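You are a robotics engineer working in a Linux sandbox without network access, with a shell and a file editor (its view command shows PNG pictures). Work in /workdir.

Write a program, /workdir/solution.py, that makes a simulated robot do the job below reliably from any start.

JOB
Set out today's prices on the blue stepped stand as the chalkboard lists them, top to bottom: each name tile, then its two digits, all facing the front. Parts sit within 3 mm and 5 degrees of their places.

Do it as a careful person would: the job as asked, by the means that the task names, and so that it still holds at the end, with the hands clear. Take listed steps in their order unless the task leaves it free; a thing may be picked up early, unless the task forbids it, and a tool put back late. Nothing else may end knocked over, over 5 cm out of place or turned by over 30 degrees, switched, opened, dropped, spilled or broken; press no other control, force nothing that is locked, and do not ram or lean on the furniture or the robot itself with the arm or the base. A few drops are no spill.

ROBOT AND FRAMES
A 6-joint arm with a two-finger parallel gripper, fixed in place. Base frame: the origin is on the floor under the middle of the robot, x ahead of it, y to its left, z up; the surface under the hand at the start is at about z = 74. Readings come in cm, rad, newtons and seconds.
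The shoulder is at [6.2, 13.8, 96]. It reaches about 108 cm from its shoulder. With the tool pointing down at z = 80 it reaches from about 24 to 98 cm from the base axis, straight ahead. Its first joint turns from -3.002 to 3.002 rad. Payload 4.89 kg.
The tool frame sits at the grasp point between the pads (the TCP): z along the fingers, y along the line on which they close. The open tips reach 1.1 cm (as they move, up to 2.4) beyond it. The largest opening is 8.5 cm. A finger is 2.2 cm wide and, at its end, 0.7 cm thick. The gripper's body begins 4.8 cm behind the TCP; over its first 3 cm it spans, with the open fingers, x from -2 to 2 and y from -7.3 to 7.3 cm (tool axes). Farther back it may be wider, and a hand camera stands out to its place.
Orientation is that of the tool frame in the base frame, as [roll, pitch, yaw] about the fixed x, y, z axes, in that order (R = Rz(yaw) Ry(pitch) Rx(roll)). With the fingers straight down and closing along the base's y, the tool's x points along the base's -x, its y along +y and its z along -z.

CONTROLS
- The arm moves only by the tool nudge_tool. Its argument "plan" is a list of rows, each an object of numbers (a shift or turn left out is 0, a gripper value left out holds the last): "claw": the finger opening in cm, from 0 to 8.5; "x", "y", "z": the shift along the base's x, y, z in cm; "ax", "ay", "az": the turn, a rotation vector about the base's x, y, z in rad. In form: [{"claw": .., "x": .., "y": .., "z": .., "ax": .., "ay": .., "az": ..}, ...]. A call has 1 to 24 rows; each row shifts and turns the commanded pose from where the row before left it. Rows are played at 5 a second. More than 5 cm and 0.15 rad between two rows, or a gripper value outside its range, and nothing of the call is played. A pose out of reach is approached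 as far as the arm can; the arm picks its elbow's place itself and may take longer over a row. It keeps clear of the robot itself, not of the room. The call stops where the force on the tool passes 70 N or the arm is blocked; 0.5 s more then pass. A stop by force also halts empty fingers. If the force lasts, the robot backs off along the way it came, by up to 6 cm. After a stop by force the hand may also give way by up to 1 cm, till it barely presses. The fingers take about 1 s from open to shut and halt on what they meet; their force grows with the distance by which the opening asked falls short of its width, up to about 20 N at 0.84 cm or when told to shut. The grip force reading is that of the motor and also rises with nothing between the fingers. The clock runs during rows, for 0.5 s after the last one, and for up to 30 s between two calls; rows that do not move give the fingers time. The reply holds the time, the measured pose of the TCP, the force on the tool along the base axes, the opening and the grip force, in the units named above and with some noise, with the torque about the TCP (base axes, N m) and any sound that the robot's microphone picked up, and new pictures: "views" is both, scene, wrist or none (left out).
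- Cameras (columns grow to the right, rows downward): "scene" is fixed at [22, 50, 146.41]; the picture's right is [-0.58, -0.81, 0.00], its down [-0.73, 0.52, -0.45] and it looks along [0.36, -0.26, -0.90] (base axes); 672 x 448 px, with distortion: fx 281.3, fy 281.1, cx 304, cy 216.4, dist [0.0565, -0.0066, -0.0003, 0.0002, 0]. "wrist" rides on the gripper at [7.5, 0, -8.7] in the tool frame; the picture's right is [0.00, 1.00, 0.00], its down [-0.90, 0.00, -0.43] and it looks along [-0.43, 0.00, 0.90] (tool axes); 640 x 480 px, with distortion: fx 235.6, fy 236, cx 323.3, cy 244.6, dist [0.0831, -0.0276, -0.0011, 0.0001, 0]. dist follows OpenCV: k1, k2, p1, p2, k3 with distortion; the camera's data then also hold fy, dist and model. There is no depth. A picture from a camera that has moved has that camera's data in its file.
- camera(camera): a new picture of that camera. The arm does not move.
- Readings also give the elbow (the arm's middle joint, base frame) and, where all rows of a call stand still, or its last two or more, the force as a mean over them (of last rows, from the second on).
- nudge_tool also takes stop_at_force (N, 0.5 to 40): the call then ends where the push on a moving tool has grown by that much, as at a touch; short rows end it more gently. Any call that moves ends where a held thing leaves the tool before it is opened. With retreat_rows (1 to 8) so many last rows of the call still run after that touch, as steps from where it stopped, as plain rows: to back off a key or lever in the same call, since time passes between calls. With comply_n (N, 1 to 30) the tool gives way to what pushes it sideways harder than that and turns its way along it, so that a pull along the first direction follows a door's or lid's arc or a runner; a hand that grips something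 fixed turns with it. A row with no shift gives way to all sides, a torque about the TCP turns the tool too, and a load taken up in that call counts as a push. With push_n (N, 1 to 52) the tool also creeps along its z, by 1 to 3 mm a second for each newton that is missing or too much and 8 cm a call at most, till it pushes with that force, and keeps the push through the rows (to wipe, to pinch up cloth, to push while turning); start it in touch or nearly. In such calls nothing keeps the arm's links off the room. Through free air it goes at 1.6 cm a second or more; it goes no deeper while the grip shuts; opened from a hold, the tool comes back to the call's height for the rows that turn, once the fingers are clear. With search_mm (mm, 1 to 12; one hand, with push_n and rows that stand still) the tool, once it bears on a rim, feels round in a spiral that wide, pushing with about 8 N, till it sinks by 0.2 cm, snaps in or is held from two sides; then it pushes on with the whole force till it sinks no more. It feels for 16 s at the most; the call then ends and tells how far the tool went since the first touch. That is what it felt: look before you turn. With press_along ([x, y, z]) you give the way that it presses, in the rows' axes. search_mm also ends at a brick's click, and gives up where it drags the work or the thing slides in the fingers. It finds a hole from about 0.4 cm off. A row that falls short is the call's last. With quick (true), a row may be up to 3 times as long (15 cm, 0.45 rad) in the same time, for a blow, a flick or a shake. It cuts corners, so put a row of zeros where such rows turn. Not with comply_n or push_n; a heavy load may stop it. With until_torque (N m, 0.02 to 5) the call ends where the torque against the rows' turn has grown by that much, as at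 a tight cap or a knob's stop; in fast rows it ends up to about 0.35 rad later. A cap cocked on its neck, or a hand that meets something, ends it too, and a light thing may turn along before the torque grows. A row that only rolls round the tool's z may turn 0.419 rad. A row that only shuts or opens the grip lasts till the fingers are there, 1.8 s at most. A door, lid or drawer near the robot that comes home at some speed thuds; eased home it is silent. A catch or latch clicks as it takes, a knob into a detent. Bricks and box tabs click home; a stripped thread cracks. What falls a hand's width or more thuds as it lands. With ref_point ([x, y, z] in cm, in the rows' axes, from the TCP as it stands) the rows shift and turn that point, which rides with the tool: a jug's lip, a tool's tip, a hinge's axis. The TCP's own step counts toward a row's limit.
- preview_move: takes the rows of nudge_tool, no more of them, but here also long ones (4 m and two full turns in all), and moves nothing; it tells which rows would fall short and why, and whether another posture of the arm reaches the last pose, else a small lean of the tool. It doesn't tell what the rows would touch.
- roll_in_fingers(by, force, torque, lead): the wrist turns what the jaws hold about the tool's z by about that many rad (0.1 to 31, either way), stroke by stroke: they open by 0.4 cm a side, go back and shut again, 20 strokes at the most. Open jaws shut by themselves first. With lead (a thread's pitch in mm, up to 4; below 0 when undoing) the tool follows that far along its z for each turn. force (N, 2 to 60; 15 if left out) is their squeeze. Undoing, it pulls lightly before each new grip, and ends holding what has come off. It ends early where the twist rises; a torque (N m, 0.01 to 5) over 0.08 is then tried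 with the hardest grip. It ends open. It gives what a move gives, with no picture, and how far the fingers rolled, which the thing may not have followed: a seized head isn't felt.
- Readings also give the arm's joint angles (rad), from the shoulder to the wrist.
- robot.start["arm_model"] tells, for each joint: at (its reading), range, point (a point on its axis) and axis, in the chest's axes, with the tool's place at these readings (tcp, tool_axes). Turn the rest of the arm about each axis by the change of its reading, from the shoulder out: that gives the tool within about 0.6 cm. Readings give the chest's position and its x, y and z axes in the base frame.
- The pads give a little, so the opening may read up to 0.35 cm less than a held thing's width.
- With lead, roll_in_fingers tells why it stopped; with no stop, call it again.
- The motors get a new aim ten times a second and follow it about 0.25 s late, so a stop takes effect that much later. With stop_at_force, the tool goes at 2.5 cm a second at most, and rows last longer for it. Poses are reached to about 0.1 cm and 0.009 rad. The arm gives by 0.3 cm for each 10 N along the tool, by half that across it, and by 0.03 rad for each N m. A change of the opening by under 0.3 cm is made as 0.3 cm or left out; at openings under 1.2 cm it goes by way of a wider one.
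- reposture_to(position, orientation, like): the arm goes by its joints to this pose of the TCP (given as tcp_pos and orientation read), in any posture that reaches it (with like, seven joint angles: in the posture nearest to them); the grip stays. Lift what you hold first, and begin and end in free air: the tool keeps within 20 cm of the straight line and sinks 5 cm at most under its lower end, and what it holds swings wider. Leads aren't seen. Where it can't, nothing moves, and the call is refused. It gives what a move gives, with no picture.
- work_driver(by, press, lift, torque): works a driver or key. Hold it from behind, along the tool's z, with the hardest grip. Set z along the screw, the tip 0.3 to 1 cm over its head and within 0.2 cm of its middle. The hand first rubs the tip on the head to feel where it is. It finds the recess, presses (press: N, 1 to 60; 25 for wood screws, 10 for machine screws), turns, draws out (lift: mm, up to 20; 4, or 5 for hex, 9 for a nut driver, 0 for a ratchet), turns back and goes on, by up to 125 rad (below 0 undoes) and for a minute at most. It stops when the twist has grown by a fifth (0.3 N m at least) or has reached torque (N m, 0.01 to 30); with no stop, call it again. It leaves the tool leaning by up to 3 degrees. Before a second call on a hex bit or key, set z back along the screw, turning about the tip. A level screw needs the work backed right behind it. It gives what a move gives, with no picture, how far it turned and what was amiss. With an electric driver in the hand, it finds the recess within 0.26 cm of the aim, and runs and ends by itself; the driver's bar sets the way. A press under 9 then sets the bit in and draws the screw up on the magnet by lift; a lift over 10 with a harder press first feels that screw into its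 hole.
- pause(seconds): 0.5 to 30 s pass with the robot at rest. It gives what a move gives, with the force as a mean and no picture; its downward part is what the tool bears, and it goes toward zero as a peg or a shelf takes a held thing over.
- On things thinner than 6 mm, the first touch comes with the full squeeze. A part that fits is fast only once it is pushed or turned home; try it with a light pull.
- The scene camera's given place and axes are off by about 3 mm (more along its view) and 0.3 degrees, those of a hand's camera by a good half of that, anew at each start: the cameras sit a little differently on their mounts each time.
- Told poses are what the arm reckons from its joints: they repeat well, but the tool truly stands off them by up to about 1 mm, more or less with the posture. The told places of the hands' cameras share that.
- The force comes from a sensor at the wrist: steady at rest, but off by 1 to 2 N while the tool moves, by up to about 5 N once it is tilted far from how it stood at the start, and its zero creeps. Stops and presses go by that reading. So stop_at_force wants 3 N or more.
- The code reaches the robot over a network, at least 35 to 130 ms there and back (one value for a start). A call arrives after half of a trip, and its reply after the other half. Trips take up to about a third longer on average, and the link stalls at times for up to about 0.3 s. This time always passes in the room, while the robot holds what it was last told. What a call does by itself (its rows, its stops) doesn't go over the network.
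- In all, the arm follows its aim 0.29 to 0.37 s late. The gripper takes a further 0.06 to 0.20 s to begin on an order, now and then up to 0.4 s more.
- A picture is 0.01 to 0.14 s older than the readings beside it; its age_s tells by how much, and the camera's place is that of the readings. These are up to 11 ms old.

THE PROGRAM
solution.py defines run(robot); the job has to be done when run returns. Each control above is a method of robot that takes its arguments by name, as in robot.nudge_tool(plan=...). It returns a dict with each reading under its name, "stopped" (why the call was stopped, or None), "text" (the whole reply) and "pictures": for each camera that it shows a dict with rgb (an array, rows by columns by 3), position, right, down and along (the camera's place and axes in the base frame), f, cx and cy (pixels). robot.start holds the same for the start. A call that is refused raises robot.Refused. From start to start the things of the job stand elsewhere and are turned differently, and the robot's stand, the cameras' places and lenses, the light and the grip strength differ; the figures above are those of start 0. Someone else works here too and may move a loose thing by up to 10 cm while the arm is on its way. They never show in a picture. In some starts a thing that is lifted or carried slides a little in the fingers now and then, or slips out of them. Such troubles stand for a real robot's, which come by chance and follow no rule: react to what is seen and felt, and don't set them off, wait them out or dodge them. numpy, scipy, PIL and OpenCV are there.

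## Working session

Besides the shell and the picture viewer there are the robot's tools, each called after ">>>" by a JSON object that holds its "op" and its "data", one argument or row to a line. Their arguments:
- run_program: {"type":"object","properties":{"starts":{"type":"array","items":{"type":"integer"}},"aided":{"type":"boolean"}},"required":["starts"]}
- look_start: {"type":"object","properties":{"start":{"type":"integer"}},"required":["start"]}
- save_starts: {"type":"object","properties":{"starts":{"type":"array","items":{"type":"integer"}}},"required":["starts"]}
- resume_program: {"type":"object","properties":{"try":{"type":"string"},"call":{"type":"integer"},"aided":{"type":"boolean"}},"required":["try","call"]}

Start 0 reads:
clock: 0.0
tcp_pos: [47.88, 12.87, 111.19]
orientation: [-3.141, 0.0, 3.14]
wrist_force: [0.0, 0.0, 0.0]
moment: [0.0, 0.0, 0.0]
width: 8.53
grip_force: 0.1
joint angles: [-0.012, -0.175, 0.0, 1.808, 1.634, 1.571, -0.01]
elbow: [-1.39, 0.81, 137.8]
chest position: [0.0, 0.02, 95.99]
chest axes: [[1.0, 0.0002, 0.0], [-0.0002, 1.0, 0.0], [0.0, 0.0, 1.0]]
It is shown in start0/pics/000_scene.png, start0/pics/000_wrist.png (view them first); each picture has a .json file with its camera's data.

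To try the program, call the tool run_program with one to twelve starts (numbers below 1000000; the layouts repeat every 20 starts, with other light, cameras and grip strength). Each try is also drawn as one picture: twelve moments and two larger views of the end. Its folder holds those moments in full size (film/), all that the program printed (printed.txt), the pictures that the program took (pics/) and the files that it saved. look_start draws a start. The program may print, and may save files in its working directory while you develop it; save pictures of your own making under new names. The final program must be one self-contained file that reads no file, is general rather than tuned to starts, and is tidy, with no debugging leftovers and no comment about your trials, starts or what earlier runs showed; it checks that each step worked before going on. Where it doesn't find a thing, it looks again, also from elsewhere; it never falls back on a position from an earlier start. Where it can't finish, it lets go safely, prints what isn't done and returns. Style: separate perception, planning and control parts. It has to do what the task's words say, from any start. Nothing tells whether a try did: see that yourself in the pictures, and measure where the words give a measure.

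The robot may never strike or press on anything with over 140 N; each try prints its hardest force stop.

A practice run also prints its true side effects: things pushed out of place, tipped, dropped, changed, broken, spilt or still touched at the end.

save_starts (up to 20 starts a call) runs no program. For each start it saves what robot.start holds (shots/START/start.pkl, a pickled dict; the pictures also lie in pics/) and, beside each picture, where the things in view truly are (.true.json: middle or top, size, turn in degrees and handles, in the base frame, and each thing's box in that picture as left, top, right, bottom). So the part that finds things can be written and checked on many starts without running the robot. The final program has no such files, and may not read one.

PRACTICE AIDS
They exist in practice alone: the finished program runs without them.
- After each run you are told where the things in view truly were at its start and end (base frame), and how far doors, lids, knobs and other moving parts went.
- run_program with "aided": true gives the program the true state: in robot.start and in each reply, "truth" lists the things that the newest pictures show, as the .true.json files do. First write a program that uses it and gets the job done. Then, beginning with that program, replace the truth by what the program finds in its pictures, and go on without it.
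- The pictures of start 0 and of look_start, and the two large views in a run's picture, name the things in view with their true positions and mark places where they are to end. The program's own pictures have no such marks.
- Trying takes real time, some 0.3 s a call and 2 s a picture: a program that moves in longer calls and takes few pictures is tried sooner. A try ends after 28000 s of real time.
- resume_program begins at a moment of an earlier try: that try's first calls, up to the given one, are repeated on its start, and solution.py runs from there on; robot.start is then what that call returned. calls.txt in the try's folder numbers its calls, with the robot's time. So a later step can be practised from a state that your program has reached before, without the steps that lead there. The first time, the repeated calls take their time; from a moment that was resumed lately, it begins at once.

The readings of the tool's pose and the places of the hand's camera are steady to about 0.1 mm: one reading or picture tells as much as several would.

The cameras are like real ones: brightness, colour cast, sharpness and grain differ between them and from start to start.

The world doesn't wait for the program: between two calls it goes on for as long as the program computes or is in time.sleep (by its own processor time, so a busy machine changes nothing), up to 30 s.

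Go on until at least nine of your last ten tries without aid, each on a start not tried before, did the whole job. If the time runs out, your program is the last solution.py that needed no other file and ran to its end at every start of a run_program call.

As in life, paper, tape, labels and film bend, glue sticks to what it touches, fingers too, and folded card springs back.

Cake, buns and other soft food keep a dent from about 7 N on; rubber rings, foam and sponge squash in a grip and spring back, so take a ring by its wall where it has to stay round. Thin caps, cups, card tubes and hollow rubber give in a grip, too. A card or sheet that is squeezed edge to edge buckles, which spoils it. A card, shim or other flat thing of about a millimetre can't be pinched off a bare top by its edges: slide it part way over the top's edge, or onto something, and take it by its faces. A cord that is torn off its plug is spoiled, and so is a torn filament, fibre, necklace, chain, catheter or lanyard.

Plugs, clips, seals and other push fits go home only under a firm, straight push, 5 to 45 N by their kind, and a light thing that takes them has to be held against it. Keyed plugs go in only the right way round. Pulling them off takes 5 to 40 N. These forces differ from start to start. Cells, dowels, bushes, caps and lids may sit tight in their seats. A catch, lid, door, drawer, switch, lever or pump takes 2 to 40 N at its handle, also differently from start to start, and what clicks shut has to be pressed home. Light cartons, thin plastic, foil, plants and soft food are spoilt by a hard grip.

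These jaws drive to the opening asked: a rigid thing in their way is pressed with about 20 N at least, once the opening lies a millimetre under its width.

```bash
cd /workdir; ls -laR . | head -50; cat start0/pics/*.json; nproc; free -g; python3 -c "import cv2, scipy, numpy, PIL; print(cv2.__version__, scipy.__version__, numpy.__version__, PIL.__version__)"; python3 --version; pip list 2>/dev/null
```

```text
.:
total 16
drwxr-xr-x  4 agent agent 4096 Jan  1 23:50 .
drwxr-xr-x 22 root  root  4096 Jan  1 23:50 ..
drwxr-xr-x  2 agent agent 4096 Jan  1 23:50 pics
drwxr-xr-x  3 agent agent 4096 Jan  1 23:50 start0

./pics:
total 8
drwxr-xr-x 2 agent agent 4096 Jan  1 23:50 .
drwxr-xr-x 4 agent agent 4096 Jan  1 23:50 ..

./start0:
total 12
drwxr-xr-x 3 agent agent 4096 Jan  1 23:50 .
drwxr-xr-x 4 agent agent 4096 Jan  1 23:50 ..
drwxr-xr-x 2 agent agent 4096 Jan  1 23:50 pics

./start0/pics:
total 920
drwxr-xr-x 2 agent agent   4096 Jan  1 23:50 .
drwxr-xr-x 3 agent agent   4096 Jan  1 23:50 ..
-rw-r--r-- 1 agent agent    273 Jan  1  1970 000_scene.json
-rw-r--r-- 1 agent agent 486406 Jan  1  1970 000_scene.png
-rw-r--r-- 1 agent agent    270 Jan  1  1970 000_wrist.json
-rw-r--r-- 1 agent agent 438049 Jan  1  1970 000_wrist.png
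{"position": [22.0, 50.0, 146.41], "right": [-0.5811, -0.8139, 0.0], "down": [-0.7285, 0.5202, -0.4457], "along": [0.3627, -0.259, -0.8952], "f": 281.3, "cx": 304.0, "cy": 216.4, "fy": 281.1, "dist": [0.0565, -0.0066, -0.0003, 0.0002, 0], "model": "radial", "age_s": 0.025}{"position": [40.27, 12.86, 119.97], "right": [0.0012, 1.0, -0.0004], "down": [0.9028, -0.0009, 0.43], "along": [0.43, -0.0009, -0.9028], "f": 235.6, "cx": 323.3, "cy": 244.6, "fy": 236.0, "dist": [0.0831, -0.0276, -0.0011, 0.0001, 0], "model": "radial", "age_s": 0.014}2
               total        used        free      shared  buff/cache   available
Mem:               3           0           3           0           0           3
Swap:              0           0           0
4.12.0 1.16.1 2.3.5 12.3.0
Python 3.13.15
```

View /workdir/start0/pics/000_scene.png

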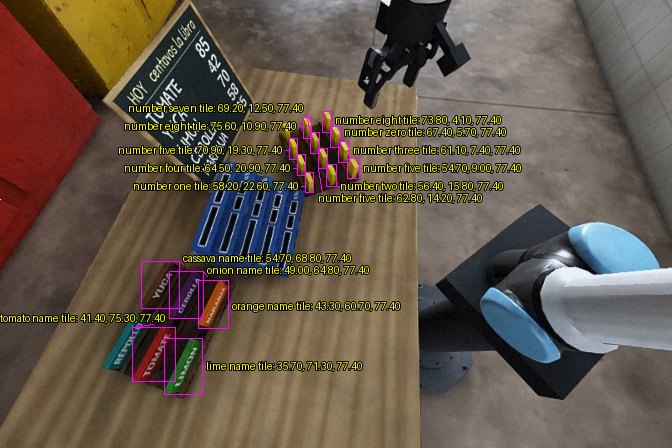

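View /workdir/start0/pics/000_wrist.png

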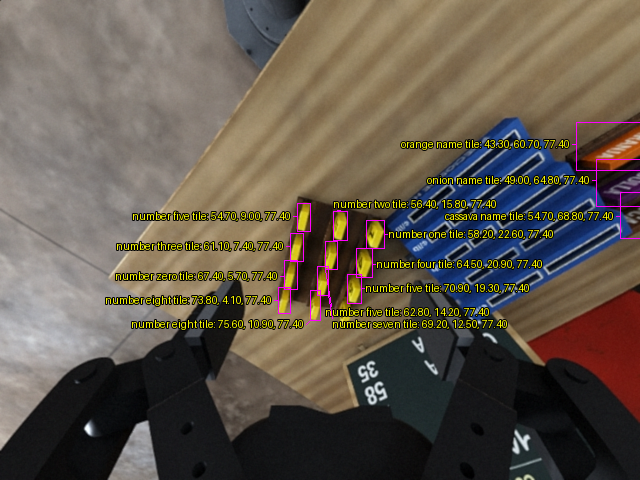

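>>> {"op": "save_starts", "data": {
  "starts": [0,1,2,3,4,5,6,7,8,9,10,11,12,13,14,15,16,17,18,19]
}}

```text
shots/0: start.pkl, pics/000_scene.true.json, pics/000_wrist.true.json
shots/1: start.pkl, pics/000_scene.true.json, pics/000_wrist.true.json
shots/2: start.pkl, pics/000_scene.true.json, pics/000_wrist.true.json
shots/3: start.pkl, pics/000_scene.true.json, pics/000_wrist.true.json
shots/4: start.pkl, pics/000_scene.true.json, pics/000_wrist.true.json
shots/5: start.pkl, pics/000_scene.true.json, pics/000_wrist.true.json
shots/6: start.pkl, pics/000_scene.true.json, pics/000_wrist.true.json
shots/7: start.pkl, pics/000_scene.true.json, pics/000_wrist.true.json
shots/8: start.pkl, pics/000_scene.true.json, pics/000_wrist.true.json
shots/9: start.pkl, pics/000_scene.true.json, pics/000_wrist.true.json
shots/10: start.pkl, pics/000_scene.true.json, pics/000_wrist.true.json
shots/11: start.pkl, pics/000_scene.true.json, pics/000_wrist.true.json
shots/12: start.pkl, pics/000_scene.true.json, pics/000_wrist.true.json
shots/13: start.pkl, pics/000_scene.true.json, pics/000_wrist.true.json
shots/14: start.pkl, pics/000_scene.true.json, pics/000_wrist.true.json
shots/15: start.pkl, pics/000_scene.true.json, pics/000_wrist.true.json
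shots/16: start.pkl, pics/000_scene.true.json, pics/000_wrist.true.json
shots/17: start.pkl, pics/000_scene.true.json, pics/000_wrist.true.json
shots/18: start.pkl, pics/000_scene.true.json, pics/000_wrist.true.json
shots/19: start.pkl, pics/000_scene.true.json, pics/000_wrist.true.json
```

```bash
cd /workdir; ls -R shots/0; cat shots/0/pics/000_scene.true.json; echo; python3 -c "
import pickle
s=pickle.load(open('shots/0/start.pkl','rb'))
for k,v in s.items():
    if k=='pictures':
        for c,p in v.items():
            print(c,{a:(b if a!='rgb' else b.shape) for a,b in p.items()})
    else: print(k,v)
"
```

```text
shots/0:
pics
start.pkl

shots/0/pics:
000_scene.json
000_scene.png
000_scene.true.json
000_wrist.json
000_wrist.png
000_wrist.true.json
{"time_s": 0.0, "things": [{"name": "lime name tile", "centre": [35.7, 71.3, 77.4], "size": [10.0, 1.4, 5.6], "yaw": -54.0, "tilt": 0, "foot_top_z": [74.6, 80.2], "box": [164, 338, 202, 394]}, {"name": "orange name tile", "centre": [43.3, 60.7, 77.4], "size": [10.0, 1.4, 5.6], "yaw": -54.0, "tilt": 0, "foot_top_z": [74.6, 80.2], "box": [198, 280, 228, 328]}, {"name": "tomato name tile", "centre": [41.4, 75.3, 77.4], "size": [10.0, 1.4, 5.6], "yaw": -54.0, "tilt": 0, "foot_top_z": [74.6, 80.2], "box": [132, 327, 175, 381]}, {"name": "onion name tile", "centre": [49.0, 64.8, 77.4], "size": [10.0, 1.4, 5.6], "yaw": -54.0, "tilt": 0, "foot_top_z": [74.6, 80.2], "box": [169, 271, 203, 318]}, {"name": "cassava name tile", "centre": [54.7, 68.8, 77.4], "size": [10.0, 1.4, 5.6], "yaw": -54.0, "tilt": 0, "foot_top_z": [74.6, 80.2], "box": [141, 261, 179, 308]}, {"name": "number five tile", "centre": [54.7, 9.0, 77.4], "size": [3.6, 1.4, 5.6], "yaw": -14.0, "tilt": 0, "foot_top_z": [74.6, 80.2], "box": [347, 158, 359, 178]}, {"name":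 "number three tile", "centre": [61.1, 7.4, 77.4], "size": [3.6, 1.4, 5.6], "yaw": -14.0, "tilt": 0, "foot_top_z": [74.6, 80.2], "box": [338, 141, 349, 162]}, {"name": "number zero tile", "centre": [67.4, 5.7, 77.4], "size": [3.6, 1.4, 5.6], "yaw": -14.0, "tilt": 0, "foot_top_z": [74.6, 80.2], "box": [330, 126, 340, 147]}, {"name": "number eight tile", "centre": [73.8, 4.1, 77.4], "size": [3.6, 1.4, 5.6], "yaw": -14.0, "tilt": 0, "foot_top_z": [74.6, 80.2], "box": [322, 111, 331, 132]}, {"name": "number two tile", "centre": [56.4, 15.8, 77.4], "size": [3.6, 1.4, 5.6], "yaw": -14.0, "tilt": 0, "foot_top_z": [74.6, 80.2], "box": [326, 164, 336, 186]}, {"name": "number five tile", "centre": [62.8, 14.2, 77.4], "size": [3.6, 1.4, 5.6], "yaw": -14.0, "tilt": 0, "foot_top_z": [74.6, 80.2], "box": [318, 148, 327, 168]}, {"name": "number seven tile", "centre": [69.2, 12.5, 77.4], "size": [3.6, 1.4, 5.6], "yaw": -14.0, "tilt": 0, "foot_top_z": [74.6, 80.2], "box": [310, 132, 319, 153]}, {"name": "number eight tile", "centre": [75.6, 10.9, 77.4], "size": [3.6, 1.4, 5.6], "yaw": -14.0, "tilt": 0, "foot_top_z": [74.6, 80.2], "box": [303, 117, 311, 138]}, {"name": "number four tile", "centre": [64.5, 20.9, 77.4], "size": [3.6, 1.4, 5.6], "yaw": -14.0, "tilt": 0, "foot_top_z": [74.6, 80.2], "box": [297, 154, 305, 175]}, {"name": "number five tile", "centre": [70.9, 19.3, 77.4], "size": [3.6, 1.4, 5.6], "yaw": -14.0, "tilt": 0, "foot_top_z": [74.6, 80.2], "box": [289, 138, 297, 159]}, {"name": "number one tile", "centre": [58.2, 22.6, 77.4], "size": [3.6, 1.4, 5.6], "yaw": -14.0, "tilt": 0, "foot_top_z": [74.6, 80.2], "box": [305, 172, 313, 192]}]}
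stopped None
text clock: 0.0
tcp_pos: [47.88, 12.87, 111.19]
orientation: [-3.141, 0.0, 3.14]
wrist_force: [0.0, 0.0, 0.0]
moment: [0.0, 0.0, 0.0]
width: 8.53
grip_force: 0.1
joint angles: [-0.012, -0.175, 0.0, 1.808, 1.634, 1.571, -0.01]
elbow: [-1.39, 0.81, 137.8]
chest position: [0.0, 0.02, 95.99]
chest axes: [[1.0, 0.0002, 0.0], [-0.0002, 1.0, 0.0], [0.0, 0.0, 1.0]]
clock 0.0
tcp_pos [47.88, 12.87, 111.19]
orientation [-3.141, 0.0, 3.14]
wrist_force [0.0, 0.0, 0.0]
moment [0.0, 0.0, 0.0]
width 8.53
grip_force 0.1
joint angles [-0.012, -0.175, 0.0, 1.808, 1.634, 1.571, -0.01]
elbow [-1.39, 0.81, 137.8]
chest position [0.0, 0.02, 95.99]
chest axes [[1.0, 0.0002, 0.0], [-0.0002, 1.0, 0.0], [0.0, 0.0, 1.0]]
scene {'position': array([ 22.  ,  50.  , 146.41]), 'right': array([-0.5811, -0.8139,  0.    ]), 'down': array([-0.7285,  0.5202, -0.4457]), 'along': array([ 0.3627, -0.259 , -0.8952]), 'f': 281.3, 'cx': 304.0, 'cy': 216.4, 'fy': 281.1, 'dist': array([ 0.0565, -0.0066, -0.0003,  0.0002,  0.    ]), 'model': 'radial', 'age_s': 0.025, 'rgb': (448, 672, 3)}
wrist {'position': array([ 40.27,  12.86, 119.97]), 'right': array([ 1.2e-03,  1.0e+00, -4.0e-04]), 'down': array([ 9.028e-01, -9.000e-04,  4.300e-01]), 'along': array([ 4.300e-01, -9.000e-04, -9.028e-01]), 'f': 235.6, 'cx': 323.3, 'cy': 244.6, 'fy': 236.0, 'dist': array([ 0.0831, -0.0276, -0.0011,  0.0001,  0.    ]), 'model': 'radial', 'age_s': 0.014, 'rgb': (480, 640, 3)}
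arm_model {'at': [-0.01257, -0.17523, 0.0, 1.80868, 1.63328, 1.57097, -0.01134], 'range': [[-2.96706, 2.96706], [-1.65806, 1.95477], [0.0, 0.0], [0.03491, 2.86234], [-1.15192, 4.76475], [-2.96706, 2.96706], [-3.05433, 3.05433]], 'point': [[6.0, 0.0, 0.0], [6.17, 13.8, 0.0], [6.17, 13.8, 0.0], [-1.4, 0.79, 41.85], [37.72, 0.3, 39.4], [37.88, 13.0, 39.4], [47.88, 12.88, 29.39]], 'axis': [[0.0, 0.0, 1.0], [0.0125, 0.9999, 0.0], [0.0, 0.0, 0.0], [0.0125, 0.9999, 0.0], [-0.0125, -0.9999, 0.0], [-0.9999, 0.0125, 0.0002], [-0.0002, -0.0001, -1.0]], 'slides': [False, False, False, False, False, False, False], 'tcp': [47.87, 12.88, 15.19], 'tool_axes': [[-1.0, 0.0012, 0.0002], [0.0012, 1.0, -0.0001], [-0.0002, -0.0001, -1.0]]}
```

```bash
cd /workdir; mkdir -p dev; python3 -c "
import pickle, numpy as np, cv2
ims=[];ws=[]
for i in range(20):
    s=pickle.load(open(f'shots/{i}/start.pkl','rb'))
    a=s['pictures']['scene']['rgb'].copy(); w=s['pictures']['wrist']['rgb'].copy()
    print(i,a.shape,w.shape,s['tcp_pos'],s['orientation'],s['pictures']['scene']['position'],s['pictures']['scene']['f'],s['pictures']['wrist']['f'],s['pictures']['wrist']['position'],s['pictures']['wrist']['along'], s['chest position'], s['joint angles'])
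    a=cv2.resize(a,(672,448)); w=cv2.resize(w,(640,480))
    cv2.putText(a,str(i),(5,25),0,1,(255,255,0),2);cv2.putText(w,str(i),(5,25),0,1,(255,255,0),2)
    ims.append(a);ws.append(w)
for k in range(0,20,6):
    L=ims[k:k+6]
    while len(L)<6:L.append(np.zeros_like(ims[0]))
    cv2.imwrite(f'dev/sc{k}.png',np.vstack([np.hstack(L[:3]),np.hstack(L[3:])])[...,::-1])
    L=ws[k:k+6]
    while len(L)<6:L.append(np.zeros_like(ws[0]))
    cv2.imwrite(f'dev/wr{k}.png',np.vstack([np.hstack(L[:3]),np.hstack(L[3:])])[...,::-1])
"
```

```text
0 (448, 672, 3) (480, 640, 3) [47.88, 12.87, 111.19] [-3.141, 0.0, 3.14] [ 22.    50.   146.41] 281.3 235.6 [ 40.27  12.86 119.97] [ 4.300e-01 -9.000e-04 -9.028e-01] [0.0, 0.02, 95.99] [-0.012, -0.175, 0.0, 1.808, 1.634, 1.571, -0.01]
1 (448, 672, 3) (480, 640, 3) [27.22, -39.38, 108.5] [-3.142, 0.0, 3.142] [ 40.    50.   130.41] 260.6 235.6 [ 19.61 -39.38 117.29] [ 4.308e-01  2.000e-04 -9.025e-01] [0.02, 0.01, 96.0] [-1.381, -0.145, 0.0, 1.854, 1.707, 1.571, -1.381]
2 (448, 672, 3) (480, 640, 3) [19.37, 60.71, 104.05] [-3.141, 0.0, -3.142] [ 40.    65.   146.41] 296.8 235.6 [ 11.76  60.67 112.85] [ 4.300e-01  7.000e-04 -9.028e-01] [-0.03, 0.0, 96.0] [1.136, 0.295, 0.0, 1.491, 1.787, 1.571, 1.136]
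3 (448, 672, 3) (480, 640, 3) [59.34, -19.74, 113.2] [3.142, 0.0, 3.141] [ 40.   50.  146.4] 234.3 235.6 [ 51.74 -19.77 121.99] [ 0.4303 -0.0019 -0.9027] [-0.01, 0.02, 96.0] [-0.592, 0.143, 0.0, 1.443, 1.588, 1.571, -0.592]
4 (448, 672, 3) (480, 640, 3) [50.21, 25.01, 111.38] [3.142, 0.0, -3.141] [ 22.   50.  130.4] 227.8 235.6 [ 42.57  24.96 120.18] [ 0.4299  0.0017 -0.9028] [0.02, -0.01, 95.98] [0.248, -0.003, 0.0, 1.648, 1.646, 1.571, 0.246]
5 (448, 672, 3) (480, 640, 3) [31.14, -45.0, 103.78] [3.141, -0.002, -3.142] [ 40.   -65.   146.41] 314.7 235.6 [ 23.53 -45.03 112.58] [ 0.429   0.0012 -0.9033] [0.0, -0.01, 96.0] [-1.325, 0.047, 0.0, 1.794, 1.84, 1.573, -1.323]
6 (448, 672, 3) (480, 640, 3) [43.8, -38.77, 105.08] [-3.141, 0.0, 3.142] [ 22.    65.   146.41] 259.0 235.6 [ 36.18 -38.78 113.86] [ 4.305e-01 -6.000e-04 -9.026e-01] [0.01, -0.0, 96.02] [-1.049, 0.101, 0.0, 1.702, 1.803, 1.571, -1.047]
7 (448, 672, 3) (480, 640, 3) [51.72, 26.57, 106.43] [3.141, 0.0, -3.142] [ 40.   -50.   146.41] 297.6 235.6 [ 44.09  26.57 115.24] [ 0.4308 -0.     -0.9025] [0.0, -0.01, 95.99] [0.271, 0.065, 0.0, 1.707, 1.77, 1.571, 0.271]
8 (448, 672, 3) (480, 640, 3) [14.6, 47.68, 113.97] [3.14, 0.002, -3.14] [ 22.   50.  146.4] 290.7 235.6 [  6.99  47.63 122.72] [ 0.4326  0.0019 -0.9016] [-0.0, -0.01, 96.0] [1.114, -0.063, 0.0, 1.641, 1.58, 1.573, 1.11]
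9 (448, 672, 3) (480, 640, 3) [56.93, 19.21, 111.7] [-3.141, 0.0, -3.142] [ 40.   65.  146.4] 227.8 235.6 [ 49.33  19.2  120.5 ] [ 4.277e-01 -4.000e-04 -9.039e-01] [0.01, 0.01, 95.99] [0.112, 0.086, 0.0, 1.546, 1.632, 1.571, 0.112]
10 (448, 672, 3) (480, 640, 3) [52.36, 34.82, 103.85] [3.141, -0.002, -3.14] [  5.   65.  130.4] 270.0 235.6 [ 44.76  34.78 112.64] [ 0.4293  0.0011 -0.9032] [0.03, -0.02, 95.99] [0.41, 0.199, 0.0, 1.62, 1.819, 1.569, 0.408]
11 (448, 672, 3) (480, 640, 3) [52.54, 19.56, 108.63] [-3.141, 0.0, -3.141] [ 22.    65.   146.41] 285.4 235.6 [ 44.93  19.55 117.42] [ 4.289e-01  3.000e-04 -9.033e-01] [-0.01, -0.0, 96.0] [0.129, -0.003, 0.0, 1.719, 1.716, 1.571, 0.129]
12 (448, 672, 3) (480, 640, 3) [30.17, 33.69, 105.72] [-3.14, 0.0, -3.14] [ 22.   65.  146.4] 270.8 235.6 [ 22.57  33.64 114.53] [ 0.43   -0.0013 -0.9028] [-0.0, -0.0, 96.0] [0.62, -0.218, 0.0, 1.983, 1.763, 1.573, 0.618]
13 (448, 672, 3) (480, 640, 3) [49.1, -31.96, 112.93] [-3.141, 0.0, -3.141] [ 22.   -50.   130.41] 279.7 235.6 [ 41.5  -32.   121.75] [ 0.4305  0.0011 -0.9026] [-0.0, -0.01, 96.0] [-0.89, 0.066, 0.0, 1.538, 1.602, 1.571, -0.892]
14 (448, 672, 3) (480, 640, 3) [56.07, 27.24, 113.13] [3.141, 0.002, -3.141] [ 22.   50.  130.4] 230.5 235.6 [ 48.46  27.23 121.91] [ 4.312e-01  9.000e-04 -9.023e-01] [-0.0, 0.01, 96.01] [0.262, 0.147, 0.0, 1.443, 1.59, 1.571, 0.26]
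15 (448, 672, 3) (480, 640, 3) [41.53, 37.18, 112.99] [3.141, 0.0, -3.141] [  5.   65.  130.4] 268.2 235.6 [ 33.93  37.18 121.77] [ 4.290e-01  9.000e-04 -9.033e-01] [-0.02, -0.02, 95.99] [0.545, 0.012, 0.0, 1.593, 1.604, 1.571, 0.545]
16 (448, 672, 3) (480, 640, 3) [16.42, 47.82, 102.88] [3.141, 0.0, 3.141] [ 40.    65.   146.41] 359.3 235.6 [  8.84  47.79 111.68] [ 4.281e-01  9.000e-04 -9.037e-01] [0.0, 0.0, 96.0] [1.079, -0.01, 0.0, 1.876, 1.866, 1.569, 1.079]
17 (448, 672, 3) (480, 640, 3) [55.83, 4.91, 106.66] [-3.141, 0.0, -3.14] [ 22.   50.  146.4] 292.8 235.6 [ 48.24   4.89 115.46] [ 0.4301  0.002  -0.9028] [0.02, 0.01, 95.99] [-0.173, -0.005, 0.0, 1.772, 1.766, 1.571, -0.175]
18 (448, 672, 3) (480, 640, 3) [29.56, -49.64, 106.24] [-3.141, 0.0, 3.141] [ 40.   -50.   146.41] 278.0 235.6 [ 21.97 -49.68 115.05] [ 4.296e-01  2.000e-04 -9.031e-01] [0.0, 0.0, 96.0] [-1.374, 0.115, 0.0, 1.655, 1.77, 1.571, -1.374]
19 (448, 672, 3) (480, 640, 3) [24.15, 48.05, 105.28] [3.142, 0.0, -3.141] [ 40.    65.   130.41] 227.8 235.6 [ 16.54  48.04 114.09] [ 0.4299  0.0018 -0.9028] [0.01, -0.0, 96.0] [0.946, 0.033, 0.0, 1.768, 1.803, 1.571, 0.946]
```

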